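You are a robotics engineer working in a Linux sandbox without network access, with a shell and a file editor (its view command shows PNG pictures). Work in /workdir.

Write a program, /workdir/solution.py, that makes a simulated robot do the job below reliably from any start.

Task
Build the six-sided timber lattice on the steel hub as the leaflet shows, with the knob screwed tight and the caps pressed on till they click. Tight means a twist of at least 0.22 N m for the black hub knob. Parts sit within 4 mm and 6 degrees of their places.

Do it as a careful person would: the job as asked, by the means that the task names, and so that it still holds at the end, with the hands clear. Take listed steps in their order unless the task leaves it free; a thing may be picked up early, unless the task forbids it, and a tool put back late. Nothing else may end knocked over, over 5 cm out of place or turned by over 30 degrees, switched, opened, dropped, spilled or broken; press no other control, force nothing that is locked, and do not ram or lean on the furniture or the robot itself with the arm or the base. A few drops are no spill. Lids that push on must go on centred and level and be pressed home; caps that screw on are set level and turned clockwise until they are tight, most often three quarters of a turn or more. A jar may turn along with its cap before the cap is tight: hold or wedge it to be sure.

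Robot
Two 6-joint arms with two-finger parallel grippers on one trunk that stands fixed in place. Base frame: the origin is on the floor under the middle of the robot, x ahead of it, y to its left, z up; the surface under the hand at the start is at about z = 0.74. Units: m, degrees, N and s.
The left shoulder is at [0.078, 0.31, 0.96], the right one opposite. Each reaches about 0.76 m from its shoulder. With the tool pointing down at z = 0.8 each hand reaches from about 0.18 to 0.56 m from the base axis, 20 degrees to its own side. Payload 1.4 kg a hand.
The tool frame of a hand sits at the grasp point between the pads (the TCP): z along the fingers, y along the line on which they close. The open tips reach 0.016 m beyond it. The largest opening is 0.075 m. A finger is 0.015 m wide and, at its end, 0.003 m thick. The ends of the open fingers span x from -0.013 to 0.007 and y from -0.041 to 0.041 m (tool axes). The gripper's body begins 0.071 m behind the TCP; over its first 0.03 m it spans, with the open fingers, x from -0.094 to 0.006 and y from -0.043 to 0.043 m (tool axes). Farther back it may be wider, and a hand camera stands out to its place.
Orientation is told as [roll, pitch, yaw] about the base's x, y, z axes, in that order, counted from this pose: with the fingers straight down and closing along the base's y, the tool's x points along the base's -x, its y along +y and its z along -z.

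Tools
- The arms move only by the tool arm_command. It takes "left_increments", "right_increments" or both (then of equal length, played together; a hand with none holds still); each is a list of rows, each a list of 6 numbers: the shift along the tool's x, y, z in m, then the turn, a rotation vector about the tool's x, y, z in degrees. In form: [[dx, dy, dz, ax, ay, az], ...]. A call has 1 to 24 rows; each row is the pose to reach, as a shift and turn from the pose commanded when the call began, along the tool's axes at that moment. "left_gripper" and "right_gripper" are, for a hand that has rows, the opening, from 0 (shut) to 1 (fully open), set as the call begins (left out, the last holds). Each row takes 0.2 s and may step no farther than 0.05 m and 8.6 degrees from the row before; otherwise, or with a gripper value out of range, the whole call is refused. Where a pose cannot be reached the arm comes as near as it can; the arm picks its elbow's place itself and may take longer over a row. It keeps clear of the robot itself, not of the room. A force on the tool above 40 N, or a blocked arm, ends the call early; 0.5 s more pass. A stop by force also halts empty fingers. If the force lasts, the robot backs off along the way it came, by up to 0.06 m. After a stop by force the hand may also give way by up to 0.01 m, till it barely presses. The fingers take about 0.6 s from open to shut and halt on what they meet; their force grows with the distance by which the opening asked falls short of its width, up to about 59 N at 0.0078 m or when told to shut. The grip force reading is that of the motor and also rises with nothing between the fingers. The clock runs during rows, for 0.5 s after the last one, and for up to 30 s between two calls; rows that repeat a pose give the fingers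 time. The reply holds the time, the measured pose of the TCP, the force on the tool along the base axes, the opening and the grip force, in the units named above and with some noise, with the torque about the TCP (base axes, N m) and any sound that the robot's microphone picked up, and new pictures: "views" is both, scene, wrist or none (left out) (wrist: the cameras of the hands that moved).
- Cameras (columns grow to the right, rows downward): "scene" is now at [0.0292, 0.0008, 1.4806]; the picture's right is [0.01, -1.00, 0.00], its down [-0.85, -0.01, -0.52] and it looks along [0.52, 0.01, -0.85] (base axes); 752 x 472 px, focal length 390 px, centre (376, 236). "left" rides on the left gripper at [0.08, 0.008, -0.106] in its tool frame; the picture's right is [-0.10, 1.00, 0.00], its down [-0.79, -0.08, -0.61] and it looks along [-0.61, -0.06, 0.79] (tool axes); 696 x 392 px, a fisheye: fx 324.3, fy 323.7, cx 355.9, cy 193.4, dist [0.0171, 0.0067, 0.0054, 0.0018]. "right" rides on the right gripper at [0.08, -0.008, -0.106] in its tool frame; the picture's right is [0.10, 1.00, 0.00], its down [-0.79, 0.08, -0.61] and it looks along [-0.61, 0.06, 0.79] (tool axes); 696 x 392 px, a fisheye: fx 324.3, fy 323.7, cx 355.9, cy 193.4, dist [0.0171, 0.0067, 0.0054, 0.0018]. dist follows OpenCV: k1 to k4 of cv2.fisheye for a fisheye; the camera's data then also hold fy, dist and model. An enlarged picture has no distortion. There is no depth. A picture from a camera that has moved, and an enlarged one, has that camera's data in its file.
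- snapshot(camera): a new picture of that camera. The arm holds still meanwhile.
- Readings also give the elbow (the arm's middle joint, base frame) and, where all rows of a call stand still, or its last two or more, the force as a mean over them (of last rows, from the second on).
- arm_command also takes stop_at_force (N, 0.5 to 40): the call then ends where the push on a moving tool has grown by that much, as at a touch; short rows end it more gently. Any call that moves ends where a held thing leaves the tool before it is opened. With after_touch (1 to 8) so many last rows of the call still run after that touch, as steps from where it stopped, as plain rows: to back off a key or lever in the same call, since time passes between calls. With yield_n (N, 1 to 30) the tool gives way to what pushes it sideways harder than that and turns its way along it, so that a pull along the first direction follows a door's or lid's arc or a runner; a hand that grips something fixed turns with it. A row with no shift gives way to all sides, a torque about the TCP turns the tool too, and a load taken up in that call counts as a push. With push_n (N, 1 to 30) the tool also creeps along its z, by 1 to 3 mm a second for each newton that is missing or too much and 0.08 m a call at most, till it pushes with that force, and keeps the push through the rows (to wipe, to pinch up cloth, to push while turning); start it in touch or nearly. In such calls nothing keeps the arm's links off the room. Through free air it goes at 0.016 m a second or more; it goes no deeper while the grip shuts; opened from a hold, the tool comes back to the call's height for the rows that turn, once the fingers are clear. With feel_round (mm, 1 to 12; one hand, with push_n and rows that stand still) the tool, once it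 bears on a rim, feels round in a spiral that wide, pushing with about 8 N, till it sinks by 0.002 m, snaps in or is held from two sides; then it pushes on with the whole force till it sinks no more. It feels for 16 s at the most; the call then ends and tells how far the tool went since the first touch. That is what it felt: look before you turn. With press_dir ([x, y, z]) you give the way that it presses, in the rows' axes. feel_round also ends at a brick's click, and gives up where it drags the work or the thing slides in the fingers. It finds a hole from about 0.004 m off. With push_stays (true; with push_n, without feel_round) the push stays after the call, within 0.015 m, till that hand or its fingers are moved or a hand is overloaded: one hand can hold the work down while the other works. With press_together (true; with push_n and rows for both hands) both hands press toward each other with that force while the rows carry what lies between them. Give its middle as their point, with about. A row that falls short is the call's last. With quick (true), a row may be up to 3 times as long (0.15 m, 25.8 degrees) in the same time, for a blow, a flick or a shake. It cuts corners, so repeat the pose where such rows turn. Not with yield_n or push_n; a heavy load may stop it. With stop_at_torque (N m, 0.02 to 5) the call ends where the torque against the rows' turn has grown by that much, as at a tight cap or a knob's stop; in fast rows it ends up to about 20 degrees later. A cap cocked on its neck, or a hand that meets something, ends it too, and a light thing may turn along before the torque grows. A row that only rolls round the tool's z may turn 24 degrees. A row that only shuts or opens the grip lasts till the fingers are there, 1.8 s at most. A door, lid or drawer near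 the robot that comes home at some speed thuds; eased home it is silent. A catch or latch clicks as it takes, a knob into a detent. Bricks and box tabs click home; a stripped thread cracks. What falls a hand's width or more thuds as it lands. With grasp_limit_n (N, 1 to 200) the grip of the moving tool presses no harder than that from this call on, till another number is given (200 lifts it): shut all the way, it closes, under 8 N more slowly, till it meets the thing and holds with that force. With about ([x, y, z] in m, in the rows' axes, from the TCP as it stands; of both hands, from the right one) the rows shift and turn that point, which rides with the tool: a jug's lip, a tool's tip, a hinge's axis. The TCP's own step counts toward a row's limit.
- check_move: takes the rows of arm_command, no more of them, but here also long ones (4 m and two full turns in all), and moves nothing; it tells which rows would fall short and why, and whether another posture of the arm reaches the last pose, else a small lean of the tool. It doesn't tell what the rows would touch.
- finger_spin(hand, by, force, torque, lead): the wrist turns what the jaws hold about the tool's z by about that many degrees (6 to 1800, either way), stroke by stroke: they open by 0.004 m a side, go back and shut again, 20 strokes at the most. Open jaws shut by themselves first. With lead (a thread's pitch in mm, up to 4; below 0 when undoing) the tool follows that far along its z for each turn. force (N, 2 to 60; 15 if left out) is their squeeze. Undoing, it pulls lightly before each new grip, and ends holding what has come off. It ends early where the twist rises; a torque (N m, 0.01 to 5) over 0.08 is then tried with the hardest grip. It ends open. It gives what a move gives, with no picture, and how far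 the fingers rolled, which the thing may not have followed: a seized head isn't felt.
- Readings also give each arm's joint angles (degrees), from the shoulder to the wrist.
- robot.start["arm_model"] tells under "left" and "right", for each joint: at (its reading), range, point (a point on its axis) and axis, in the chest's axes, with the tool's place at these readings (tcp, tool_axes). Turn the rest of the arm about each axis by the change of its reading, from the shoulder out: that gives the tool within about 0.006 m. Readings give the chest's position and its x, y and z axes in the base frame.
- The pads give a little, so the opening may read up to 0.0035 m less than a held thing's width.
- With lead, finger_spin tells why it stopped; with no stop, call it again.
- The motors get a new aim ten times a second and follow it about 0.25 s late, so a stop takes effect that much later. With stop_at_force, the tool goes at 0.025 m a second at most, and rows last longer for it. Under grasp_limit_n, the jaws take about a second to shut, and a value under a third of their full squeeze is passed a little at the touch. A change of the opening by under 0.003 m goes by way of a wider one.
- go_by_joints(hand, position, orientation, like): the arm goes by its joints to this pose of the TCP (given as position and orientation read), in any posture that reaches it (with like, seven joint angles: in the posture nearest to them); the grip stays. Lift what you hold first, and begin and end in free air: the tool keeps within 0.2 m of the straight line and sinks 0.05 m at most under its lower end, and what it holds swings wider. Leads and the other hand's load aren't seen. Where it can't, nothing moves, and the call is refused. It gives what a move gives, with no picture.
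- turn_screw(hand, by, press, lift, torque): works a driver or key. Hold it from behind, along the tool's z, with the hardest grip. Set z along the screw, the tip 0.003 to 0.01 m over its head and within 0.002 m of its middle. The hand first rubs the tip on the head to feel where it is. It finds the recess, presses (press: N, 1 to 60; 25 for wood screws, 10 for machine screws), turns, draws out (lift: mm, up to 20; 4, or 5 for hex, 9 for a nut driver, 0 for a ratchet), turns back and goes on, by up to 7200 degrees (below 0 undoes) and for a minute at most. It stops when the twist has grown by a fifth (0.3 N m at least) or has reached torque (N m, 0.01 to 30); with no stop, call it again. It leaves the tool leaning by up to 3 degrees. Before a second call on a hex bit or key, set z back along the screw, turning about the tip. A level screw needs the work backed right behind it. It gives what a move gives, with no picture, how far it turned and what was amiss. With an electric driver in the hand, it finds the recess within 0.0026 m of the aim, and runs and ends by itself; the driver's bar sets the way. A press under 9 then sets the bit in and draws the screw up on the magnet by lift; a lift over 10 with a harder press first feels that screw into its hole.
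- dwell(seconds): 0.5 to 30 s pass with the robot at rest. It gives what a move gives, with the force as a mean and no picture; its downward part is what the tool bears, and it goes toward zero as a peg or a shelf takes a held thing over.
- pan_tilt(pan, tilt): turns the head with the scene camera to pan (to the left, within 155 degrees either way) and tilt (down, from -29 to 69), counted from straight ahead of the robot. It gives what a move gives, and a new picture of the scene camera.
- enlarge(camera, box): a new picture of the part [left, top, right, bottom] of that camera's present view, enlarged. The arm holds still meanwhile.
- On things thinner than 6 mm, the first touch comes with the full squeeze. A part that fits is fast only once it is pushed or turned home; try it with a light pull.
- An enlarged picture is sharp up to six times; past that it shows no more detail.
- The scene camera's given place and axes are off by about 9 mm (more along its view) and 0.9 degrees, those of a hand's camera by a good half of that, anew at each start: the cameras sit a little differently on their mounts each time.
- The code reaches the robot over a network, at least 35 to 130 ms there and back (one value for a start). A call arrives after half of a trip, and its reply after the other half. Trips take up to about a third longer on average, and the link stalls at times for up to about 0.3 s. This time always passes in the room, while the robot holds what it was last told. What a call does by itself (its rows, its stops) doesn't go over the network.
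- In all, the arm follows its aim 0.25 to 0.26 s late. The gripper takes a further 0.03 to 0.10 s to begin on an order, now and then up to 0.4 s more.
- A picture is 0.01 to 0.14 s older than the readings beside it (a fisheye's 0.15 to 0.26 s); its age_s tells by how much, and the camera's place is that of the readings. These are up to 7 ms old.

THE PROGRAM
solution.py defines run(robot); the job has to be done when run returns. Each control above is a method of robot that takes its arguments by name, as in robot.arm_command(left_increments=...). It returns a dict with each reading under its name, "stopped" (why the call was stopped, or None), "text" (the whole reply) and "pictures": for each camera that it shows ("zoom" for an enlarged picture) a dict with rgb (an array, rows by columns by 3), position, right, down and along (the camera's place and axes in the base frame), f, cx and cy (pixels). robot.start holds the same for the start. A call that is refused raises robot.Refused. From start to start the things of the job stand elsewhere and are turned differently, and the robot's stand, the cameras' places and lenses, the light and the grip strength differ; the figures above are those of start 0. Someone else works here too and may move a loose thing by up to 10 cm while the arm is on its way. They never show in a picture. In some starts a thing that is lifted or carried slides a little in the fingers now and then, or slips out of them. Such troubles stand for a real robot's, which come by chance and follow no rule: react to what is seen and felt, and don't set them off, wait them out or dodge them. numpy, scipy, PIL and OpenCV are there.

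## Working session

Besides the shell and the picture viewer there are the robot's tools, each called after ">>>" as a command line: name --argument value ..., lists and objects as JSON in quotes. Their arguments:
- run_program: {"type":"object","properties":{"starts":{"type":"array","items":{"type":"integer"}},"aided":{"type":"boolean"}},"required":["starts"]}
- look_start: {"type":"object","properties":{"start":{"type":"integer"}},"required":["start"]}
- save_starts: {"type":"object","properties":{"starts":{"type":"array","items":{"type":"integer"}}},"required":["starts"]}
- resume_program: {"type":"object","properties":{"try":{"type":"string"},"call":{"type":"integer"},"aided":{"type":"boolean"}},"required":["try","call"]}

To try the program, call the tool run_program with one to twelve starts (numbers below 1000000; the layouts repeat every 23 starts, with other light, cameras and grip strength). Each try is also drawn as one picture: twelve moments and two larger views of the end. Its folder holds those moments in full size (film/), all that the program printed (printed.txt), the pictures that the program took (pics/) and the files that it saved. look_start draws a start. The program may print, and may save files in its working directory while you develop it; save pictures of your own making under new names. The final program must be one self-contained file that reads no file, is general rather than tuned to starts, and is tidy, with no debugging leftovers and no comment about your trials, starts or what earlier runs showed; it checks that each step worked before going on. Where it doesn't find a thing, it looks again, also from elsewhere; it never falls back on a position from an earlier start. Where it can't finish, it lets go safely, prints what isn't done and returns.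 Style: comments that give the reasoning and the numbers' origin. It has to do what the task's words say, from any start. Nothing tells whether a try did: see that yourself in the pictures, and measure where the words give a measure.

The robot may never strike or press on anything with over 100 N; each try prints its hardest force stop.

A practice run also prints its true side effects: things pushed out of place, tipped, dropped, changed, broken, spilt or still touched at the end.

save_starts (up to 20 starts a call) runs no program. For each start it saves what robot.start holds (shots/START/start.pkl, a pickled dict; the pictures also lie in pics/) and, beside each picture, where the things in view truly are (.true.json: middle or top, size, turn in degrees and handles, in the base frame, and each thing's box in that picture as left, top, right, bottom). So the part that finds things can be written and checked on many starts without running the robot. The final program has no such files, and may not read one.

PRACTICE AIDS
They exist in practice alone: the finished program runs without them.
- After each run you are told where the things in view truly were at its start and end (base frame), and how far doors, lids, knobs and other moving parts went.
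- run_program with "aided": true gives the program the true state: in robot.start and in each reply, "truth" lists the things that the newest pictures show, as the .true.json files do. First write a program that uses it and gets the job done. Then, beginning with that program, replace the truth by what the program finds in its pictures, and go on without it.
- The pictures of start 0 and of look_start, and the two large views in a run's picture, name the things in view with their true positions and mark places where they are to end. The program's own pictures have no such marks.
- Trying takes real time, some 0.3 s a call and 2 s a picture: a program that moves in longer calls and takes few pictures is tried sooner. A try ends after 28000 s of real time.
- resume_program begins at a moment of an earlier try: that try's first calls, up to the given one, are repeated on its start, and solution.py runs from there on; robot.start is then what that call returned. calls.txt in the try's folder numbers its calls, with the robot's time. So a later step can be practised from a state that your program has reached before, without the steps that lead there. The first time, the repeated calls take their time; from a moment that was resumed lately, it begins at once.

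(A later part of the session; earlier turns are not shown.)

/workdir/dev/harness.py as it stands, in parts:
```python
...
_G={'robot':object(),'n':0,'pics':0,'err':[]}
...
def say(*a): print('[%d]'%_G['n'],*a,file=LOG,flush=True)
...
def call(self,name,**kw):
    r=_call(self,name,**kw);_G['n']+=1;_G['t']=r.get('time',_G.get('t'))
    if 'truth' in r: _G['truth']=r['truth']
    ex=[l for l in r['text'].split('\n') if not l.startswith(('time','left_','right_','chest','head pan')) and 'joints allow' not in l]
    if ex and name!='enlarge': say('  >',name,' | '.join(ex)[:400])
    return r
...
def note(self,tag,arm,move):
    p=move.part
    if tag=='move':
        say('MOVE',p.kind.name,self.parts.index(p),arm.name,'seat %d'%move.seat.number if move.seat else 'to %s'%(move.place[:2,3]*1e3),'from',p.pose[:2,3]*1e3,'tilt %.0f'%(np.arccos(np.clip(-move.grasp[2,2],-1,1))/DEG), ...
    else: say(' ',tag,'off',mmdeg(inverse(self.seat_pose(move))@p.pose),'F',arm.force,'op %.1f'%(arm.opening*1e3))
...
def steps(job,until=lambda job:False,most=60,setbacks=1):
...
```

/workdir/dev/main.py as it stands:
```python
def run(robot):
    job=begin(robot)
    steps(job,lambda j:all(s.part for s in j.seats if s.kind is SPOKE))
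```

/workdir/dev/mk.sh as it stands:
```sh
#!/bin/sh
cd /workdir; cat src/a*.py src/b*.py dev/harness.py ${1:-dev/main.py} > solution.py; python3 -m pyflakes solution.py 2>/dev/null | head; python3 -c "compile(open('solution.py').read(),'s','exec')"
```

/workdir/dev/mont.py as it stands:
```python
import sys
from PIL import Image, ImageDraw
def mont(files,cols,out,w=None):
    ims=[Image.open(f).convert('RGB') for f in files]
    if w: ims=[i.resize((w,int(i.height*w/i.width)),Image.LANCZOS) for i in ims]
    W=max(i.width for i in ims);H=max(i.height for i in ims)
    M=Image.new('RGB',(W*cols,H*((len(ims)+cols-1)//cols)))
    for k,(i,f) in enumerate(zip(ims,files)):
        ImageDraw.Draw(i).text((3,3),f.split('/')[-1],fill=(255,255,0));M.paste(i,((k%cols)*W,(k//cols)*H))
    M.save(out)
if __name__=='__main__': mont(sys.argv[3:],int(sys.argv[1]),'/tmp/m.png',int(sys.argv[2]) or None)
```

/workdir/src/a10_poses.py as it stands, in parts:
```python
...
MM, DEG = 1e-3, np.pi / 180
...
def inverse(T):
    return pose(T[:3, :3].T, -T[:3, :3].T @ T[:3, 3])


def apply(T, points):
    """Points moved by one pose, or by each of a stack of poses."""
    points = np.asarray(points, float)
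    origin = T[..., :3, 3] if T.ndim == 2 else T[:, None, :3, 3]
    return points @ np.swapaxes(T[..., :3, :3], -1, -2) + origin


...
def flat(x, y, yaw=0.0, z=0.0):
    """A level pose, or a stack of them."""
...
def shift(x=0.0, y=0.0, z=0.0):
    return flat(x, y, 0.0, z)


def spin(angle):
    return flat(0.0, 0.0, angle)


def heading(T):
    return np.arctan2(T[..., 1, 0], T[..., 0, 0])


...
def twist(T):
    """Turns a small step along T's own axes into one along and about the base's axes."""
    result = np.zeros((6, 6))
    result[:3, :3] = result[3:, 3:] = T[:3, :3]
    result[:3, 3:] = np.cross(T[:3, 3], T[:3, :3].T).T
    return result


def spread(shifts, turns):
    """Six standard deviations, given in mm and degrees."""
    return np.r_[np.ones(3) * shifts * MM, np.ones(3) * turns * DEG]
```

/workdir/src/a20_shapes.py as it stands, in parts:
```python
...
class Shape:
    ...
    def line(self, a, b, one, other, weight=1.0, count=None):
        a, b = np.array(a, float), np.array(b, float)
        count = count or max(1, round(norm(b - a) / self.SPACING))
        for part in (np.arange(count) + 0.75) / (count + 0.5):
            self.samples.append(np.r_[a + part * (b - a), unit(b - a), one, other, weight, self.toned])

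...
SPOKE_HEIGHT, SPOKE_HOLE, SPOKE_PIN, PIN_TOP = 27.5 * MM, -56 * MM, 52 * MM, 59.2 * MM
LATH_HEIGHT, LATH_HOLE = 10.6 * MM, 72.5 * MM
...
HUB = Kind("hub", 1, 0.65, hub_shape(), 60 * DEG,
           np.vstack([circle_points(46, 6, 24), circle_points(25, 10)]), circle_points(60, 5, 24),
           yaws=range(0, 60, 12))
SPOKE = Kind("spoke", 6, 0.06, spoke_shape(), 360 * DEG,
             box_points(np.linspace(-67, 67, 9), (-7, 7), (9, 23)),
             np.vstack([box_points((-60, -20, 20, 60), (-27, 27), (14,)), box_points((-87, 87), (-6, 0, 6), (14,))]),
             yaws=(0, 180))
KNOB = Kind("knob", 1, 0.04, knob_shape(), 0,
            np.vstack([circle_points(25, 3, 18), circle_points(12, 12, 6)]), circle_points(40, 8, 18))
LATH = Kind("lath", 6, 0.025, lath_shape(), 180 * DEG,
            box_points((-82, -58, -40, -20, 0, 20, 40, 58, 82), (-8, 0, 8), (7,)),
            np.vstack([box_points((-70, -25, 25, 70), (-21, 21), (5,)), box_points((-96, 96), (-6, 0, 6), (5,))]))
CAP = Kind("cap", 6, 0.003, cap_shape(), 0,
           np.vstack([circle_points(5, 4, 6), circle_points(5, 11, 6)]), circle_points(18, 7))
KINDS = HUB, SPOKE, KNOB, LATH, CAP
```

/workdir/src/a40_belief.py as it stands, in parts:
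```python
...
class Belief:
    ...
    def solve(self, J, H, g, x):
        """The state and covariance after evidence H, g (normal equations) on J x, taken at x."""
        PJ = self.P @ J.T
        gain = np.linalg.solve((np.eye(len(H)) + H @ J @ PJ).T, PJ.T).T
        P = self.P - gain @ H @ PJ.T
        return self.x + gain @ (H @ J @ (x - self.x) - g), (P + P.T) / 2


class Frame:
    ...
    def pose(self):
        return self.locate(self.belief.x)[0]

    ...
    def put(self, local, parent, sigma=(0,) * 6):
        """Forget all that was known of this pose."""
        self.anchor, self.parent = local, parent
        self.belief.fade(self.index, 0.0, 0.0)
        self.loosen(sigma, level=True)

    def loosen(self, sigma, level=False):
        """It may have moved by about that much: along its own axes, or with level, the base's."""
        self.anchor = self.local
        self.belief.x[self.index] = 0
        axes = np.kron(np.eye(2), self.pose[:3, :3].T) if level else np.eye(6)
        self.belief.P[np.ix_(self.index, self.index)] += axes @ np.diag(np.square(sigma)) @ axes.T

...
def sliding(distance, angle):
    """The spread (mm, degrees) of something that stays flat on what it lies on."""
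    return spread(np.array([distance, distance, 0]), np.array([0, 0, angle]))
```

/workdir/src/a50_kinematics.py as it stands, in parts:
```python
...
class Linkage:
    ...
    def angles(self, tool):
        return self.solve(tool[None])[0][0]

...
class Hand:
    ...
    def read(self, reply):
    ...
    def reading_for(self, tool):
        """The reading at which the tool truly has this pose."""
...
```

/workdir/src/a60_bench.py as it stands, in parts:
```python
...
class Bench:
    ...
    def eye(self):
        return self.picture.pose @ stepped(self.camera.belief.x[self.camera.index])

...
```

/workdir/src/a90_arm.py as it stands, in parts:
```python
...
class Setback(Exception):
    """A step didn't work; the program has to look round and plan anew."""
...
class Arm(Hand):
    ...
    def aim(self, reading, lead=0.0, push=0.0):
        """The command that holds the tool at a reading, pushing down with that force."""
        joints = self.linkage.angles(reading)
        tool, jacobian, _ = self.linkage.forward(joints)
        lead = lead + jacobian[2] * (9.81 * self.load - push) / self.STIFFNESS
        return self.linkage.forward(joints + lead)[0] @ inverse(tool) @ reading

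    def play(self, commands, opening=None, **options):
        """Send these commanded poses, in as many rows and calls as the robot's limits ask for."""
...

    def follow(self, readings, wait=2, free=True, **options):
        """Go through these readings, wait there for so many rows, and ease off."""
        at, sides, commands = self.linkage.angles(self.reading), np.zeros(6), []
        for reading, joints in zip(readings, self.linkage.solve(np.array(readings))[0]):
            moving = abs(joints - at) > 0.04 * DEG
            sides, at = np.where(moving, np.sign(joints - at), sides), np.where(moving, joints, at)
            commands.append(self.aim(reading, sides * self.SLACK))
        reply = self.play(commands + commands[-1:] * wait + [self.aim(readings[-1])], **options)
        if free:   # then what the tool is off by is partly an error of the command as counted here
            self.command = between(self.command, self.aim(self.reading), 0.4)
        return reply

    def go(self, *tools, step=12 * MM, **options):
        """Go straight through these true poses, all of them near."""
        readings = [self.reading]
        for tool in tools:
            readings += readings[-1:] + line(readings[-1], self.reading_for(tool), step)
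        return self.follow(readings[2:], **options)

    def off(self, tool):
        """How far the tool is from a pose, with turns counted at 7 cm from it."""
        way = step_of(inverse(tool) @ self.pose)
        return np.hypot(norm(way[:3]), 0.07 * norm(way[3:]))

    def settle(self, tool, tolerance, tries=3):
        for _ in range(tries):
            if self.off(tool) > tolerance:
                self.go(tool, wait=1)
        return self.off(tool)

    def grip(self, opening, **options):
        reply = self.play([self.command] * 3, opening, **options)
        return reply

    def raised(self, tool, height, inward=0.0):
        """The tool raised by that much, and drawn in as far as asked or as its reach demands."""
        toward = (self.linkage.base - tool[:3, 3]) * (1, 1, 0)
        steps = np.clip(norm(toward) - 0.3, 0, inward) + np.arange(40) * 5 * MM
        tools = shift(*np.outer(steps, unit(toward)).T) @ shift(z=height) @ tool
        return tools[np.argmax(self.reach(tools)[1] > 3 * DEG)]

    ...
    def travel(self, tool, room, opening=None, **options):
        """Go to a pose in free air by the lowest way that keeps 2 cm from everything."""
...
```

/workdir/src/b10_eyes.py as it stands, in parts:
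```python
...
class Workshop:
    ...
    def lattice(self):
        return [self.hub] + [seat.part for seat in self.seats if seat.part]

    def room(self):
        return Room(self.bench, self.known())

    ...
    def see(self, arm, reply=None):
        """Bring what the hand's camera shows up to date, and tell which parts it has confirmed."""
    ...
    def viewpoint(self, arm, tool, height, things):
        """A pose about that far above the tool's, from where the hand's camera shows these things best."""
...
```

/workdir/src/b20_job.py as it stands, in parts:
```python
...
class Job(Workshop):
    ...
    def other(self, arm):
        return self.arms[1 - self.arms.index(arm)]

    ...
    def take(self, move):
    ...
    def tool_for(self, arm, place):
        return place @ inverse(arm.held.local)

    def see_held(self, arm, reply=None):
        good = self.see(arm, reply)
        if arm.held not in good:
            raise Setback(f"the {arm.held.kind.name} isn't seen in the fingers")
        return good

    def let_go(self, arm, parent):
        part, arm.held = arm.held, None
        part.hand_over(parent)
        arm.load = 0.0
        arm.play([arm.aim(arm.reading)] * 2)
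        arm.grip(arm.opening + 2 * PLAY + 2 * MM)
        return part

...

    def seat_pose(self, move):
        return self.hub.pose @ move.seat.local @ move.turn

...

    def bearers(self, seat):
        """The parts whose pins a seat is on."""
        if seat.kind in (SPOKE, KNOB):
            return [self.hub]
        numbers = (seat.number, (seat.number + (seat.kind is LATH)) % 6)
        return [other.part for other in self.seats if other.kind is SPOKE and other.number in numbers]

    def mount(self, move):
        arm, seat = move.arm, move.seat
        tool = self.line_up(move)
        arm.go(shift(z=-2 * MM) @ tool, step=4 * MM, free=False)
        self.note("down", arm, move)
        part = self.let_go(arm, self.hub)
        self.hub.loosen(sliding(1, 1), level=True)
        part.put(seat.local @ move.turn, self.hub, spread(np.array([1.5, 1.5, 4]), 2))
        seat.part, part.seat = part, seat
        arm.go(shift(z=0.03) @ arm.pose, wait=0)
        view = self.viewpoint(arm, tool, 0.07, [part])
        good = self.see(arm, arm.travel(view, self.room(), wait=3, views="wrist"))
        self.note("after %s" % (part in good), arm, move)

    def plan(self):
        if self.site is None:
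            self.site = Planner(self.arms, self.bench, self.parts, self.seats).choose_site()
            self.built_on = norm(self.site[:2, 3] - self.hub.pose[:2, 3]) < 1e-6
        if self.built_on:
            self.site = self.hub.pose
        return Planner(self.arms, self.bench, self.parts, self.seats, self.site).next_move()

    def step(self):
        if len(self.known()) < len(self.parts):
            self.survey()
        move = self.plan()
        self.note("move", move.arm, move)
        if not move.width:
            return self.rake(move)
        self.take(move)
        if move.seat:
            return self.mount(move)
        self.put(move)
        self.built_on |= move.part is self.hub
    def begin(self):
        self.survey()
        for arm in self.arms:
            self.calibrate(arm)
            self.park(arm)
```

View /tmp/m.png

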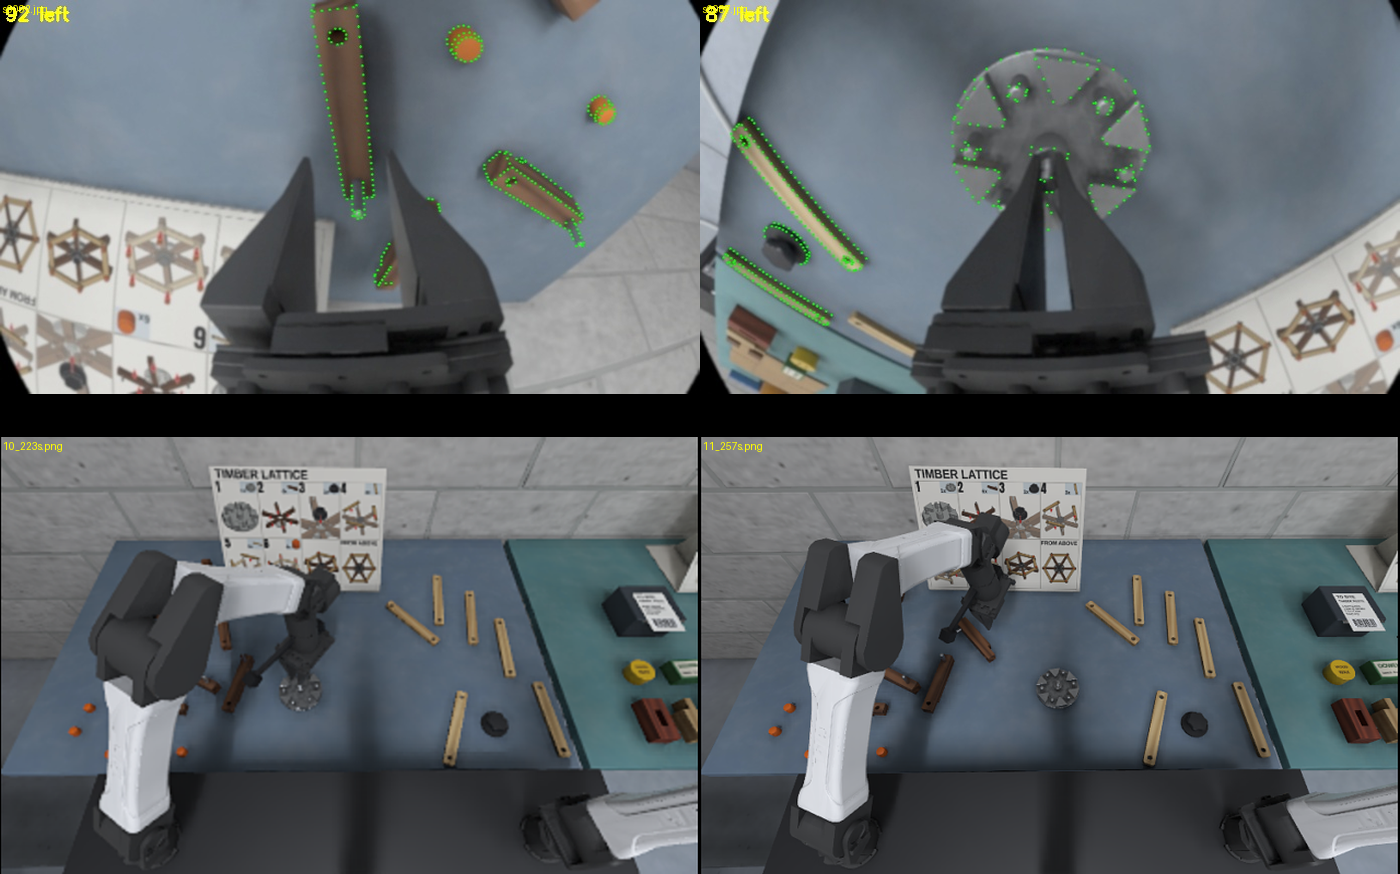

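```bash
cd /workdir; cat > dev/m1.py <<'E'
def run(robot):
    job=begin(robot,'/workdir/runs/010_start1/state_91.pkl')
    c=job.call
    def call2(name,**kw):
        r=c(name,**kw);say('   ',name,len(kw.get('left_increments',[])),'op',r.get('left_opening'),'ff',r.get('left_finger_force'),'F',r.get('left_wrist_force'),'pos',r.get('left_position'),r.get('time'));return r
    for a in job.arms:a.call=call2
    steps(job,most=2)
E
sh dev/mk.sh dev/m1.py; python3 - <<'E'
import pickle,numpy as np
np.set_printoptions(precision=2,suppress=True,linewidth=200)
E=pickle.load(open('runs/010_start1/err.pkl','rb'))
r=[]
for n,free,wait,L,load,q0,qt,q,dp,qp in E:
    if free: r.append(np.r_[wait,L,load,np.degrees((q-qt)*np.sign(qt-qp)),dp*1e3])
r=np.array(r)
for w in (0,1,2,3,4):
    m=r[:,0]==w
    if m.any(): print(w,m.sum(),'mean',r[m,3:].mean(0),'sd',r[m,3:].std(0))
E
```

```text
0 16 mean [-0.07 -0.1  -0.11 -0.19  0.04  0.01  0.33 -0.02 -1.33] sd [0.16 0.25 0.29 0.32 0.12 0.07 1.33 0.82 1.31]
1 8 mean [ 0.   -0.04 -0.18 -0.19  0.07  0.05  0.31  0.21  1.  ] sd [0.12 0.06 0.23 0.21 0.06 0.12 0.93 0.74 1.09]
2 6 mean [-0.09 -0.13  0.17  0.09  0.12  0.08  0.51 -0.59  0.35] sd [0.11 0.14 0.3  0.26 0.13 0.08 0.4  0.91 0.47]
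3 11 mean [-0.01  0.12  0.09 -0.1   0.07  0.05  0.02  0.19  0.3 ] sd [0.13 0.16 0.47 0.34 0.14 0.17 1.08 1.07 1.13]
4 6 mean [-0.18  0.    0.08  0.01  0.18  0.17 -0.07  0.05  0.1 ] sd [0.1  0.17 0.24 0.15 0.05 0.15 1.13 1.04 1.13]
```

>>> resume_program --try "010_start1" --call 91

```text
start 1: the program crashed; ended at 237 s after 0 calls; force stops 0; side effects: none; picture: runs/011_start1/film.png
truly, at the start (base frame, m): steel hub middle [0.37, 0.112, 0.76], turned 160.0 degrees; dark spoke middle [0.385, 0.256, 0.77], turned -11.0 degrees; dark spoke middle [0.325, 0.432, 0.77], turned 86.0 degrees; dark spoke middle [0.708, 0.408, 0.77], turned 179.0 degrees; dark spoke middle [0.405, 0.368, 0.77], turned -117.0 degrees; dark spoke middle [0.547, 0.32, 0.77], turned 17.0 degrees; dark spoke middle [0.595, 0.507, 0.77], turned 70.0 degrees; pale lath middle [0.552, 0.0, 0.745], turned 176.0 degrees; pale lath middle [0.275, -0.127, 0.745], turned -97.0 degrees; pale lath middle [0.359, -0.079, 0.745], turned -96.0 degrees; pale lath middle [0.421, -0.167, 0.745], turned -93.0 degrees; pale lath middle [0.562, -0.165, 0.745], turned -138.0 degrees; pale lath middle [0.58, -0.325, 0.745], turned 172.0 degrees; orange pin cap middle [0.277, 0.594, 0.748], turned -1.0 degrees; orange pin cap middle [0.23, 0.353, 0.748], turned 93.0 degrees; orange pin cap middle [0.33, 0.583, 0.748], turned 102.0 degrees
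truly, at the end (base frame, m): steel hub middle [0.374, -0.019, 0.76], turned 159.0 degrees; dark spoke middle [0.385, 0.256, 0.77], turned -11.0 degrees; dark spoke middle [0.325, 0.432, 0.77], turned 86.0 degrees; dark spoke middle [0.708, 0.408, 0.77], turned 179.0 degrees; dark spoke middle [0.405, 0.368, 0.77], turned -117.0 degrees; dark spoke middle [0.547, 0.32, 0.77], turned 17.0 degrees; dark spoke middle [0.595, 0.507, 0.77], turned 70.0 degrees; pale lath middle [0.639, -0.244, 0.745], turned 175.0 degrees; pale lath middle [0.28, -0.232, 0.745], turned 160.0 degrees; pale lath middle [0.298, -0.445, 0.745], turned -177.0 degrees; pale lath middle [0.483, -0.389, 0.745], turned 176.0 degrees; pale lath middle [0.562, -0.165, 0.745], turned -138.0 degrees; pale lath middle [0.58, -0.325, 0.745], turned 172.0 degrees; orange pin cap middle [0.277, 0.594, 0.748], turned -1.0 degrees; orange pin cap middle [0.23, 0.353, 0.748], turned 93.0 degrees; orange pin cap middle [0.33, 0.583, 0.748], turned 102.0 degrees
calls 91 cpu 3 seated 0
Traceback (most recent call last):
  File "solution.py", line 1996, in run
    steps(job,most=2)
    ~~~~~^^^^^^^^^^^^
  File "solution.py", line 1982, in steps
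    dump(job,'state_%d.pkl'%_G['n'])
    ~~~~^^^^^^^^^^^^^^^^^^^^^^^^^^^^
  File "solution.py", line 1930, in dump
    with open(name,'wb') as f: PP(f).dump(job)
                               ~~~~~~~~~~^^^^^
AttributeError: Can't get local object 'run.<locals>.call2'
```

```bash
cd /workdir; python3 - <<'E'
s=open('dev/harness.py').read()
s=s.replace("""    if ex and name!='enlarge'""","""    if _G.get('v') and name!='enlarge':
        for h in ('left','right'):
            if h+'_increments' in kw or kw.get('hand')==h: say('    .',h[0],len(kw.get(h+'_increments',[])),'op %.1f ff %.0f'%(r[h+'_opening']*1e3,r[h+'_finger_force']),'F',r[h+'_wrist_force'],'M',r[h+'_torque'],'pos',np.array(r[h+'_position'])*1e3,'t',r['time'])
    if ex and name!='enlarge'""")
open('dev/harness.py','w').write(s)
E
cat > dev/m1.py <<'E'
def run(robot):
    job=begin(robot,'/workdir/runs/010_start1/state_91.pkl');_G['v']=1
    steps(job,most=2)
E
sh dev/mk.sh dev/m1.py
```

```text
(no output)
```

>>> resume_program --try "010_start1" --call 91

```text
start 1: the program ran to its end; ended at 254 s after 6 calls; force stops 0; side effects: none; picture: runs/012_start1/film.png
truly, at the start (base frame, m): steel hub middle [0.37, 0.112, 0.76], turned 160.0 degrees; dark spoke middle [0.385, 0.256, 0.77], turned -11.0 degrees; dark spoke middle [0.325, 0.432, 0.77], turned 86.0 degrees; dark spoke middle [0.708, 0.408, 0.77], turned 179.0 degrees; dark spoke middle [0.405, 0.368, 0.77], turned -117.0 degrees; dark spoke middle [0.547, 0.32, 0.77], turned 17.0 degrees; dark spoke middle [0.595, 0.507, 0.77], turned 70.0 degrees; pale lath middle [0.552, 0.0, 0.745], turned 176.0 degrees; pale lath middle [0.275, -0.127, 0.745], turned -97.0 degrees; pale lath middle [0.359, -0.079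, 0.745], turned -96.0 degrees; pale lath middle [0.421, -0.167, 0.745], turned -93.0 degrees; pale lath middle [0.562, -0.165, 0.745], turned -138.0 degrees; pale lath middle [0.58, -0.325, 0.745], turned 172.0 degrees; orange pin cap middle [0.277, 0.594, 0.748], turned -1.0 degrees; orange pin cap middle [0.23, 0.353, 0.748], turned 93.0 degrees; orange pin cap middle [0.33, 0.583, 0.748], turned 102.0 degrees
truly, at the end (base frame, m): steel hub middle [0.374, -0.019, 0.76], turned 159.0 degrees; dark spoke middle [0.385, 0.256, 0.77], turned -11.0 degrees; dark spoke middle [0.325, 0.432, 0.77], turned 86.0 degrees; dark spoke middle [0.708, 0.408, 0.77], turned 179.0 degrees; dark spoke middle [0.405, 0.368, 0.77], turned -117.0 degrees; dark spoke middle [0.535, 0.316, 0.77], turned 24.0 degrees; dark spoke middle [0.595, 0.507, 0.77], turned 70.0 degrees; pale lath middle [0.639, -0.244, 0.745], turned 175.0 degrees; pale lath middle [0.28, -0.232, 0.745], turned 160.0 degrees; pale lath middle [0.298, -0.445, 0.745], turned -177.0 degrees; pale lath middle [0.483, -0.389, 0.745], turned 176.0 degrees; pale lath middle [0.562, -0.165, 0.745], turned -138.0 degrees; pale lath middle [0.58, -0.325, 0.745], turned 172.0 degrees; orange pin cap middle [0.277, 0.594, 0.748], turned -1.0 degrees; orange pin cap middle [0.23, 0.353, 0.748], turned 93.0 degrees; orange pin cap middle [0.489, 0.379, 0.748], turned 169.0 degrees
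SETBACK 97 the left arm was stopped: stopped in row 9 (left hand): the held thing left the tool; the commanded pose is now the measured one
calls 97 cpu 7 seated 0
```

```bash
cd /workdir; cat runs/012_start1/log.txt
```

```text
[91] MOVE spoke 6 left seat 4 from [542.7 318.6] tilt 12 at [-17.3   0.0  25.0] w 22 cost 0.2 t 0
[92]     . l 22 op 34.2 ff 0 F [-6.6, -0.1, -0.4] M [0.04, -0.09, 0.02] pos [530.6 314.7 840.4] t 244.0
[92]   see s92 c75 c84 s99 s90 | arm [ 0.5 -1.0  0.6] hub [0.0 0.0] 0.9s
[93]     . l 5 op 34.2 ff 0 F [1.3, -0.9, 0.2] M [-0.04, 0.02, 0.02] pos [533.0 315.4 802.3] t 246.6
[94]     . l 6 op 34.2 ff 0 F [0.7, 0.3, -0.3] M [0.03, 0.02, 0.01] pos [531.5 315.1 770.8] t 248.4
[95]     . l 3 op 21.1 ff 51 F [0.7, -0.3, 0.0] M [-0.01, -0.03, -0.03] pos [531.4 315.3 770.7] t 249.9
[96]     . l 4 op 21.1 ff 51 F [-1.5, 0.5, -0.5] M [0.01, 0.06, -0.04] pos [530.5 313.9 798.4] t 251.3
[97]     . l 24 op 0.0 ff 38 F [-3.1, 1.0, -0.4] M [-0.11, -0.02, -0.03] pos [528.9 260.6 845.8] t 254.4
[97]   > arm_command stopped in row 9 (left hand): the held thing left the tool; the commanded pose is now the measured one
[97] SETBACK the left arm was stopped: stopped in row 9 (left hand): the held thing left the tool; the commanded pose is now the measured one
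```

```bash
cd /workdir; cat > dev/m1.py <<'E'
def run(robot):
    job=begin(robot,'/workdir/runs/010_start1/state_91.pkl');_G['v']=1
    move=job.plan();arm=move.arm;job.take(move)
    try:
        job.see(arm)
        for k in range(3):
            job.see(arm,arm.go(shift(z=.012)@arm.pose,views='wrist'))
        job.mount(move)
    except Setback as e:
        say(e);job.see(arm)
E
sh dev/mk.sh dev/m1.py
```

```text
(no output)
```

>>> resume_program --try "010_start1" --call 91

```text
start 1: the program ran to its end; ended at 285 s after 19 calls; force stops 0; side effects: none; picture: runs/013_start1/film.png
truly, at the start (base frame, m): steel hub middle [0.37, 0.112, 0.76], turned 160.0 degrees; dark spoke middle [0.385, 0.256, 0.77], turned -11.0 degrees; dark spoke middle [0.325, 0.432, 0.77], turned 86.0 degrees; dark spoke middle [0.708, 0.408, 0.77], turned 179.0 degrees; dark spoke middle [0.405, 0.368, 0.77], turned -117.0 degrees; dark spoke middle [0.547, 0.32, 0.77], turned 17.0 degrees; dark spoke middle [0.595, 0.507, 0.77], turned 70.0 degrees; pale lath middle [0.552, 0.0, 0.745], turned 176.0 degrees; pale lath middle [0.275, -0.127, 0.745], turned -97.0 degrees; pale lath middle [0.359, -0.079, 0.745], turned -96.0 degrees; pale lath middle [0.421, -0.167, 0.745], turned -93.0 degrees; pale lath middle [0.562, -0.165, 0.745], turned -138.0 degrees; pale lath middle [0.58, -0.325, 0.745], turned 172.0 degrees; orange pin cap middle [0.277, 0.594, 0.748], turned -1.0 degrees; orange pin cap middle [0.23, 0.353, 0.748], turned 93.0 degrees; orange pin cap middle [0.33, 0.583, 0.748], turned 102.0 degrees
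truly, at the end (base frame, m): steel hub middle [0.374, -0.019, 0.76], turned 159.0 degrees; dark spoke middle [0.325, 0.432, 0.77], turned 86.0 degrees; dark spoke middle [0.708, 0.408, 0.77], turned 179.0 degrees; dark spoke middle [0.405, 0.368, 0.77], turned -117.0 degrees; dark spoke middle [0.389, -0.111, 0.77], turned -81.0 degrees; dark spoke middle [0.595, 0.507, 0.77], turned 70.0 degrees; pale lath middle [0.639, -0.244, 0.745], turned 175.0 degrees; pale lath middle [0.28, -0.232, 0.745], turned 160.0 degrees; pale lath middle [0.298, -0.445, 0.745], turned -177.0 degrees; pale lath middle [0.483, -0.389, 0.745], turned 176.0 degrees; pale lath middle [0.562, -0.165, 0.745], turned -138.0 degrees; pale lath middle [0.58, -0.325, 0.745], turned 172.0 degrees; orange pin cap middle [0.277, 0.594, 0.748], turned -1.0 degrees; orange pin cap middle [0.33, 0.583, 0.748], turned 102.0 degrees; orange pin cap middle [0.489, 0.379, 0.748], turned 169.0 degrees; orange pin cap middle [0.226, 0.5, 0.748], turned -119.0 degrees
```

```bash
cd /workdir; cat runs/013_start1/log.txt; python3 dev/mont.py 3 460 $(ls runs/013_start1/s0*.jpg | tail -n +2 | head -6)
```

```text
[92]     . l 22 op 34.2 ff 0 F [-3.2, 0.4, -0.6] M [0.02, -0.08, 0.0] pos [531.3 314.5 842.3] t 243.7
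[92]   see s89 c78 c83 s95 s87 | arm [ 0.0 -0.5  0.3] hub [0.0 0.0] 0.9s
[93]     . l 5 op 34.2 ff 0 F [-2.2, -1.2, -0.9] M [-0.02, -0.05, 0.04] pos [533.1 315.7 801.9] t 246.4
[94]     . l 6 op 34.2 ff 0 F [-2.1, 0.1, -0.1] M [0.03, -0.01, 0.02] pos [531.5 314.3 770.2] t 248.2
[95]     . l 3 op 21.2 ff 51 F [-2.0, -0.7, -0.7] M [0.01, -0.03, -0.01] pos [531.5 314.2 770.4] t 249.7
[96]     . l 4 op 21.2 ff 51 F [-4.9, -0.5, -1.2] M [-0.02, -0.04, -0.03] pos [530.7 313.1 797.7] t 251.2
[97]     . l 1 op 21.2 ff 51 F [-1.4, -0.3, -1.0] M [0.01, -0.02, 0.0] pos [530.8 313.4 797.9] t 252.0
[97]   see S85 c77 s97 c89 s91 | arm [-0.1  0.3  0.5] hub [0.0 0.0] held [ 0.6  0.1 -0.4  0.3 -0.4  0.2] 0.8s
[98]     . l 5 op 21.2 ff 51 F [2.8, 0.1, -1.2] M [0.02, 0.05, 0.04] pos [530.8 312.8 808.4] t 254.5
[98]   see S88 c78 s97 c85 s91 | arm [-0.2  0.3  0.0] hub [0.0 0.0] held [ 0.2 -0.0 -0.1  0.0 -0.1  0.0] 0.8s
[99]     . l 5 op 21.2 ff 51 F [3.4, 0.0, -1.2] M [0.01, 0.03, 0.01] pos [529.6 313.1 819.9] t 256.9
[99]   see S86 c73 s93 c84 s89 | arm [-0.1 -0.1 -0.2] hub [0.0 0.0] held [ 0.1 -0.0 -0.1  0.0 -0.0 -0.0] 0.8s
[100]     . l 5 op 21.2 ff 51 F [-4.5, -1.0, -1.2] M [-0.01, 0.0, -0.04] pos [529.3 313.2 831.1] t 259.4
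[100]   see S89 c74 c84 s86 | arm [0.2 0.1 0.1] hub [0.0 0.0] held [ 0.0 -0.0 -0.0  0.0 -0.0 -0.0] 0.8s
[101]     . l 24 op 21.2 ff 52 F [0.0, 1.2, -1.5] M [0.03, -0.01, 0.0] pos [319.9 -71.8 842.9] t 266.0
[102]     . l 2 op 21.2 ff 51 F [-0.1, 0.2, -1.3] M [0.02, 0.02, 0.01] pos [320.8 -70.9 842.7] t 267.1
[102]   see S86 h81 l73 l83 l98 l91 | arm [-0.3 -0.0 -1.1] hub [ 1.2 -0.7] held [ 0.2  0.0 -0.2  0.0  0.0  0.0] 1.3s
[103]     . l 13 op 21.2 ff 51 F [4.7, -6.4, -1.5] M [0.03, 0.04, -0.05] pos [ 379.4 -111.9  809.6] t 272.1
[104]     . l 6 op 21.2 ff 50 F [-2.1, 3.9, -1.0] M [0.01, -0.03, -0.01] pos [ 378.5 -112.0  794.2] t 273.9
[104]   see S56 h76 l96 l89 l84 | arm [-0.5 -0.2 -0.1] hub [ 0.2 -0.1] held [-0.1  0.1  0.1  0.1  0.3  0.1] 1.0s
[105]     . l 3 op 21.2 ff 52 F [1.5, -1.8, -0.9] M [0.05, -0.03, 0.02] pos [ 380.0 -112.9  793.6] t 276.2
[106]     . l 9 op 21.2 ff 51 F [-3.9, 2.8, 0.1] M [-0.04, -0.06, -0.05] pos [ 379.4 -113.7  777.0] t 278.6
[106]   down off [ 1.0 -0.4  2.8  0.1 -0.2  0.3] F [-3.9  2.8  0.1] op 21.2
[107]     . l 2 op 21.2 ff 51 F [1.2, -1.3, 0.6] M [-0.01, 0.01, 0.01] pos [ 379.4 -114.0  777.4] t 279.7
[108]     . l 3 op 35.2 ff 0 F [0.3, -0.9, -0.2] M [0.0, 0.0, 0.01] pos [ 379.2 -114.1  777.4] t 281.1
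[109]     . l 4 op 35.2 ff 0 F [-1.7, 2.5, -0.9] M [-0.01, 0.02, -0.01] pos [ 378.7 -114.5  806.6] t 282.6
[110]     . l 7 op 35.2 ff 0 F [-3.2, 3.5, -0.4] M [0.01, -0.04, 0.01] pos [ 379.5 -111.4  844.9] t 285.0
[110]   see s92 l82 l81 l92 l98 | arm [-0.3  0.2  0.0] hub [0.2 0.0] 1.0s
[110]   after True off [-0.0  0.3  0.5  0.1  0.4 -0.1] F [-3.2  3.5 -0.4] op 35.2
```

View /tmp/m.png

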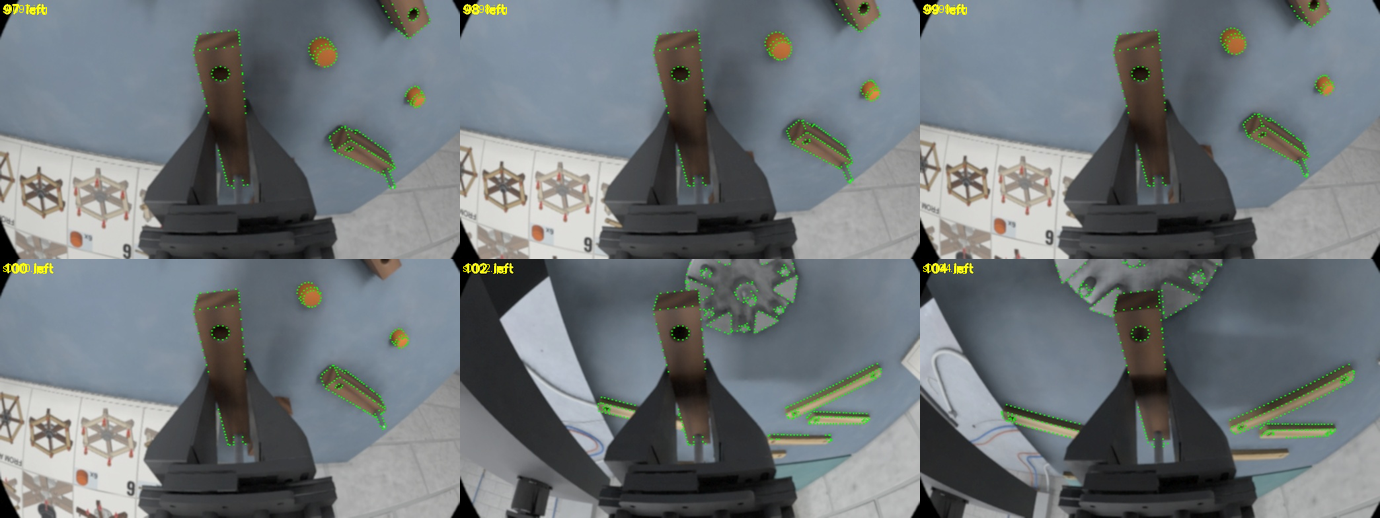

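```bash
cd /workdir; python3 - <<'E'
import re
def sub(f,a,b):
    s=open(f).read();assert s.count(a)==1,(f,a,s.count(a));open(f,'w').write(s.replace(a,b))
sub('src/a40_belief.py','''    def loosen(self, sigma, level=False):
        """It may have moved by about that much: along its own axes, or with level, the base's."""
        self.anchor = self.local
        self.belief.x[self.index] = 0
        axes = np.kron(np.eye(2), self.pose[:3, :3].T) if level else np.eye(6)
''','''    def loosen(self, sigma, level=False, about=(0, 0, 0)):
        """It may have moved by about that much, turning about a point of its own: along its own
        axes, or with level, the base's."""
        self.anchor = self.local
        self.belief.x[self.index] = 0
        axes = twist(pose(self.pose[:3, :3].T if level else None, about))
''')
sub('src/a90_arm.py','''    def follow(self, readings, wait=2, free=True, **options):
        """Go through these readings, wait there for so many rows, and ease off."""
        at, sides, commands = self.linkage.angles(self.reading), np.zeros(6), []
        for reading, joints in zip(readings, self.linkage.solve(np.array(readings))[0]):
            moving = abs(joints - at) > 0.04 * DEG
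            sides, at = np.where(moving, np.sign(joints - at), sides), np.where(moving, joints, at)
            commands.append(self.aim(reading, sides * self.SLACK))
        reply = self.play(commands + commands[-1:] * wait + [self.aim(readings[-1])], **options)
''','''    def leading(self, readings, push=0.0):
        """The commands that take the tool through these readings."""
        at, sides, commands = self.linkage.angles(self.reading), np.zeros(6), []
        for reading, joints in zip(readings, self.linkage.solve(np.array(readings))[0]):
            moving = abs(joints - at) > 0.04 * DEG
            sides, at = np.where(moving, np.sign(joints - at), sides), np.where(moving, joints, at)
            commands.append(self.aim(reading, sides * self.SLACK, push))
        return commands

    def follow(self, readings, wait=2, free=True, **options):
        """Go through these readings, wait there for so many rows, and ease off."""
        commands = self.leading(readings)
        reply = self.play(commands + commands[-1:] * wait + [self.aim(readings[-1])], **options)
''')
sub('src/a90_arm.py','''    def off(self, tool):''','''    def press(self, tool, force, stir=0.0, **options):
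        """Bear down toward this pose with that force, stirring in a circle of that radius."""
        reading = self.reading_for(tool)
        commands = [self.aim(reading, push=force * part) for part in np.linspace(0, 1, 3 + int(force / 5))[1:]]
        for angle in np.arange(16) * 45 * DEG if stir else ():
            commands.append(shift(*apply(spin(angle), min(1, 0.4 + angle / 8) * stir * X)) @ self.aim(reading, push=force))
        return self.play(commands + [self.aim(reading, push=force)] * 2, **options)

    def relax(self, **options):
        """Stay where the tool is, without pushing."""
        return self.play(line(self.command, self.aim(self.reading), 0.02) + [self.aim(self.reading)], **options)

    def off(self, tool):''')
sub('src/a90_arm.py','''        reply = self.play([self.command] * 3, opening, **options)
        return reply
''','''        return self.play([self.command] * 3, opening, **options)
''')
s=open('src/b20_job.py').read()
i=s.index('    def seat_pose(self, move):');j=s.index('    def plan(self):')
s=s[:i]+'''    def bearers(self, seat):
        """The parts whose pins a seat is on."""
        if seat.kind in (SPOKE, KNOB):
            return [self.hub]
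        spokes = [other.part for other in self.seats if other.kind is SPOKE]
        return [spokes[(seat.number + k) % 6] for k in range(1 + (seat.kind is LATH))]

    def seat_pose(self, move):
        """Where the part has to go. Laths and caps follow the pins as these truly stand."""
        seat = move.seat
        place = self.hub.pose @ seat.local
        if seat.kind in (LATH, CAP):
            pins = np.array([apply(spoke.pose, (SPOKE_PIN, 0, PIN_TOP)) for spoke in self.bearers(seat)])
            x, y, _ = pins[-1] - pins[0]
            place = flat(*pins.mean(0)[:2], np.arctan2(y, x) if seat.kind is LATH else heading(place), place[2, 3])
        return place @ move.turn

    def height(self, move):
        """How far the part's highest hole is above its place on the seat."""
        return apply(inverse(self.seat_pose(move)) @ move.part.pose, HOLES[move.part.kind])[:, 2].max()

    def line_up(self, move):
        """Bring the held part to 3 mm above where it starts onto its pins; tell the tool's pose on the seat."""
        arm, seat = move.arm, move.seat
        above = shift(z=seat.travel + 3 * MM)
        view = self.viewpoint(arm, self.tool_for(arm, self.seat_pose(move)), 0.07, self.bearers(seat))
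        good = self.see_held(arm, arm.travel(view, self.room(), wait=3, views="wrist"))
        if not any(part in good for part in self.lattice()):
            raise Setback("the lattice isn't where it was")
        tool = self.tool_for(arm, self.seat_pose(move))
        arm.travel(shift(z=0.015) @ above @ tool, self.room(), wait=0)
        self.see(arm, arm.go(above @ tool, wait=3, views="wrist"))
        tool = self.tool_for(arm, self.seat_pose(move))
        arm.settle(above @ tool, 0.8 * MM)
        self.note("lined", arm, move)
        return tool

    def slide_on(self, move):
        """Lower the held part down its pins."""
        arm = move.arm
        for _ in range(4):
            tool = self.line_up(move)
            arm.go(tool, step=4 * MM, wait=0, free=False)
            self.note("down", arm, move)
            for force, stir in ((4, 0), (5, 6 * MM), (10, 6 * MM)):
                arm.press(tool, force, stir)
                self.note("pressed", arm, move)
                if self.height(move) < 2.5 * MM:
                    break
            self.see(arm, arm.relax(views="wrist"))
            self.note("seen", arm, move)
            if self.height(move) < 3 * MM:
                return
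            arm.go(shift(z=move.seat.travel + 0.01) @ tool, wait=0)
        raise Setback(f"a {move.part.kind.name} doesn't go onto its pin")

    def mount(self, move):
        arm, seat = move.arm, move.seat
        self.slide_on(move)
        tool = arm.pose
        part = self.let_go(arm, self.hub)
        self.hub.loosen(sliding(1, 1), level=True)
        part.put(inverse(self.hub.pose) @ self.seat_pose(move), self.hub, spread(np.array([1.5, 1.5, 4]), 2))
        seat.part, part.seat = part, seat
        arm.go(shift(z=0.03) @ arm.pose, wait=0)
        view = self.viewpoint(arm, tool, 0.07, [part])
        good = self.see(arm, arm.travel(view, self.room(), wait=3, views="wrist"))
        self.note("after %s" % (part in good), arm, move)

    def recover(self):
        for arm in self.arms:
            if arm.held and arm.opening < 3 * MM:
                arm.held.known = False
                arm.held, arm.load = None, 0.0
                arm.grip(30 * MM)
                arm.go(arm.raised(arm.pose, 0.05))

'''+s[j:]
s=s.replace('''        arm.play([arm.aim(arm.reading)] * 2)
        arm.grip(arm.opening''','''        arm.relax()
        arm.grip(arm.opening''')
open('src/b20_job.py','w').write(s)
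sub('src/a20_shapes.py','KINDS = HUB, SPOKE, KNOB, LATH, CAP\n','''KINDS = HUB, SPOKE, KNOB, LATH, CAP
HOLES = {SPOKE: [SPOKE_HOLE * X], KNOB: [0 * X], LATH: [LATH_HOLE * X, -LATH_HOLE * X], CAP: [0 * X]}
''')
E
cat > dev/main.py <<'E'
def run(robot):
    job=begin(robot);_G['v']=0
    steps(job,lambda j:all(s.part for s in j.seats if s.kind is SPOKE),setbacks=4)
E
sh dev/mk.sh; python3 dev/t_plan.py 0 2 3 2>&1 | cut -c1-400 | tail -20
```

```text
{'hub': (32, np.int64(0)), 'spoke': (434, np.int64(59)), 'lath': (77, np.int64(42)), 'knob': (7, np.int64(1)), 'cap': (7, np.int64(6))}
0 [0.42 0.02] 20 27 t3+10 sL>6 hR>0 sL1 sL1 sL0 sL1 sL3/36 sL>14/60 sL1 kR>4 kR1 lR0 lR1 lR2/36 lR0 lR0 lR>11/46 lL0 cL2 cL2 cL2 cL>14/46 cR2 cL>15/46 cL3 cL>16/46 cR3
2 [0.37 0.  ] 50 26 t3+14 lR>2 lR>2 lR>3 cR>1 cL>1 hL>1 sR0 sL0 sL0 sL1 sL1 sL>11/54 sL0 kR0 lR0 lR0 lR2 lR0 lR1 lR1 cR2 cL2 cL3 cL3 cL3 cL3
3 [0.4 0.1] 20 24 t2+8 lL>2 lL>4/36 lL>2 hL>0 sL1 sL0 sL1 sL1 sL1 sL>7 sL0 kR1 lR0 lL0 lR0 lL0 lR1 lL2 cL2 cL2 cL2 cL3 cL3 cL3
```

>>> run_program --starts '[0,2]'

```text
start 0: the program ran to its end; ended at 493 s after 196 calls; force stops 0; side effects: none; picture: runs/014_start0/film.png
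truly, at the start (base frame, m): steel hub middle [0.461, -0.095, 0.76], turned -84.0 degrees; dark spoke middle [0.339, 0.239, 0.77], turned -99.0 degrees; dark spoke middle [0.431, 0.28, 0.77], turned -78.0 degrees; dark spoke middle [0.593, 0.428, 0.77], turned 87.0 degrees; dark spoke middle [0.518, 0.06, 0.77], turned 179.0 degrees; dark spoke middle [0.819, 0.215, 0.77], turned -145.0 degrees; dark spoke middle [0.457, 0.43, 0.77], turned -129.0 degrees; pale lath middle [0.427, -0.362, 0.745], turned -74.0 degrees; pale lath middle [0.672, -0.326, 0.745], turned -44.0 degrees; pale lath middle [0.371, -0.559, 0.745], turned 112.0 degrees; pale lath middle [0.575, -0.443, 0.745], turned -168.0 degrees; pale lath middle [0.412, -0.202, 0.745], turned -174.0 degrees; pale lath middle [0.619, -0.131, 0.745], turned 39.0 degrees; orange pin cap middle [0.362, 0.443, 0.748], turned -111.0 degrees; orange pin cap middle [0.366, 0.363, 0.748], turned -169.0 degrees; orange pin cap middle [0.722, 0.274, 0.748], turned -153.0 degrees
truly, at the end (base frame, m): steel hub middle [0.421, 0.026, 0.76], turned -40.0 degrees; dark spoke middle [0.436, 0.118, 0.77], turned 81.0 degrees; dark spoke middle [0.508, 0.059, 0.77], turned 21.0 degrees; dark spoke middle [0.493, -0.033, 0.77], turned -39.0 degrees; dark spoke middle [0.334, -0.006, 0.77], turned -160.0 degrees; dark spoke middle [0.405, -0.066, 0.77], turned -100.0 degrees; dark spoke middle [0.349, 0.085, 0.77], turned 141.0 degrees; pale lath middle [0.427, -0.362, 0.745], turned -74.0 degrees; pale lath middle [0.672, -0.326, 0.745], turned -44.0 degrees; pale lath middle [0.371, -0.559, 0.745], turned 112.0 degrees; pale lath middle [0.575, -0.443, 0.745], turned -168.0 degrees; pale lath middle [0.412, -0.202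, 0.745], turned -174.0 degrees; pale lath middle [0.619, -0.131, 0.745], turned 39.0 degrees; orange pin cap middle [0.362, 0.443, 0.748], turned -111.0 degrees; orange pin cap middle [0.722, 0.274, 0.748], turned -153.0 degrees; orange pin cap middle [0.722, 0.337, 0.748], turned 88.0 degrees
calls 196 cpu 92 seated 6

start 2: the program ran to its end; ended at 668 s after 259 calls; force stops 0; side effects: none; picture: runs/014_start2/film.png
truly, at the start (base frame, m): steel hub middle [0.511, 0.044, 0.76], turned -1.0 degrees; dark spoke middle [0.365, 0.483, 0.77], turned 39.0 degrees; dark spoke middle [0.255, 0.065, 0.77], turned 66.0 degrees; dark spoke middle [0.519, 0.47, 0.77], turned 56.0 degrees; dark spoke middle [0.753, 0.257, 0.77], turned 106.0 degrees; dark spoke middle [0.41, 0.289, 0.77], turned -47.0 degrees; dark spoke middle [0.288, 0.258, 0.77], turned 77.0 degrees; pale lath middle [0.269, -0.312, 0.745], turned -98.0 degrees; pale lath middle [0.363, -0.162, 0.745], turned 116.0 degrees; pale lath middle [0.509, -0.178, 0.745], turned -99.0 degrees; pale lath middle [0.236, -0.112, 0.745], turned -90.0 degrees; pale lath middle [0.563, -0.395, 0.745], turned 30.0 degrees; pale lath middle [0.426, -0.358, 0.745], turned -103.0 degrees; orange pin cap middle [0.23, 0.225, 0.748], turned -50.0 degrees; orange pin cap middle [0.23, 0.164, 0.748], turned -88.0 degrees; orange pin cap middle [0.55, 0.264, 0.748], turned 103.0 degrees
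truly, at the end (base frame, m): steel hub middle [0.368, -0.004, 0.76], turned -10.0 degrees; dark spoke middle [0.46, -0.021, 0.77], turned -10.0 degrees; dark spoke middle [0.429, 0.067, 0.77], turned 50.0 degrees; dark spoke middle [0.399, -0.092, 0.77], turned -70.0 degrees; dark spoke middle [0.277, 0.012, 0.77], turned 170.0 degrees; dark spoke middle [0.309, -0.075, 0.77], turned -130.0 degrees; dark spoke middle [0.337, 0.083, 0.77], turned 110.0 degrees; pale lath middle [0.269, -0.312, 0.745], turned -98.0 degrees; pale lath middle [0.478, -0.536, 0.745], turned -150.0 degrees; pale lath middle [0.533, -0.262, 0.745], turned 133.0 degrees; pale lath middle [0.303, -0.527, 0.745], turned 124.0 degrees; pale lath middle [0.563, -0.395, 0.745], turned 30.0 degrees; pale lath middle [0.426, -0.358, 0.745], turned -103.0 degrees; orange pin cap middle [0.23, 0.225, 0.748], turned -50.0 degrees; orange pin cap middle [0.23, 0.164, 0.748], turned -88.0 degrees; orange pin cap middle [0.55, 0.264, 0.748], turned 103.0 degrees
SETBACK 84 the fingers have missed a cap
calls 259 cpu 135 seated 6
```

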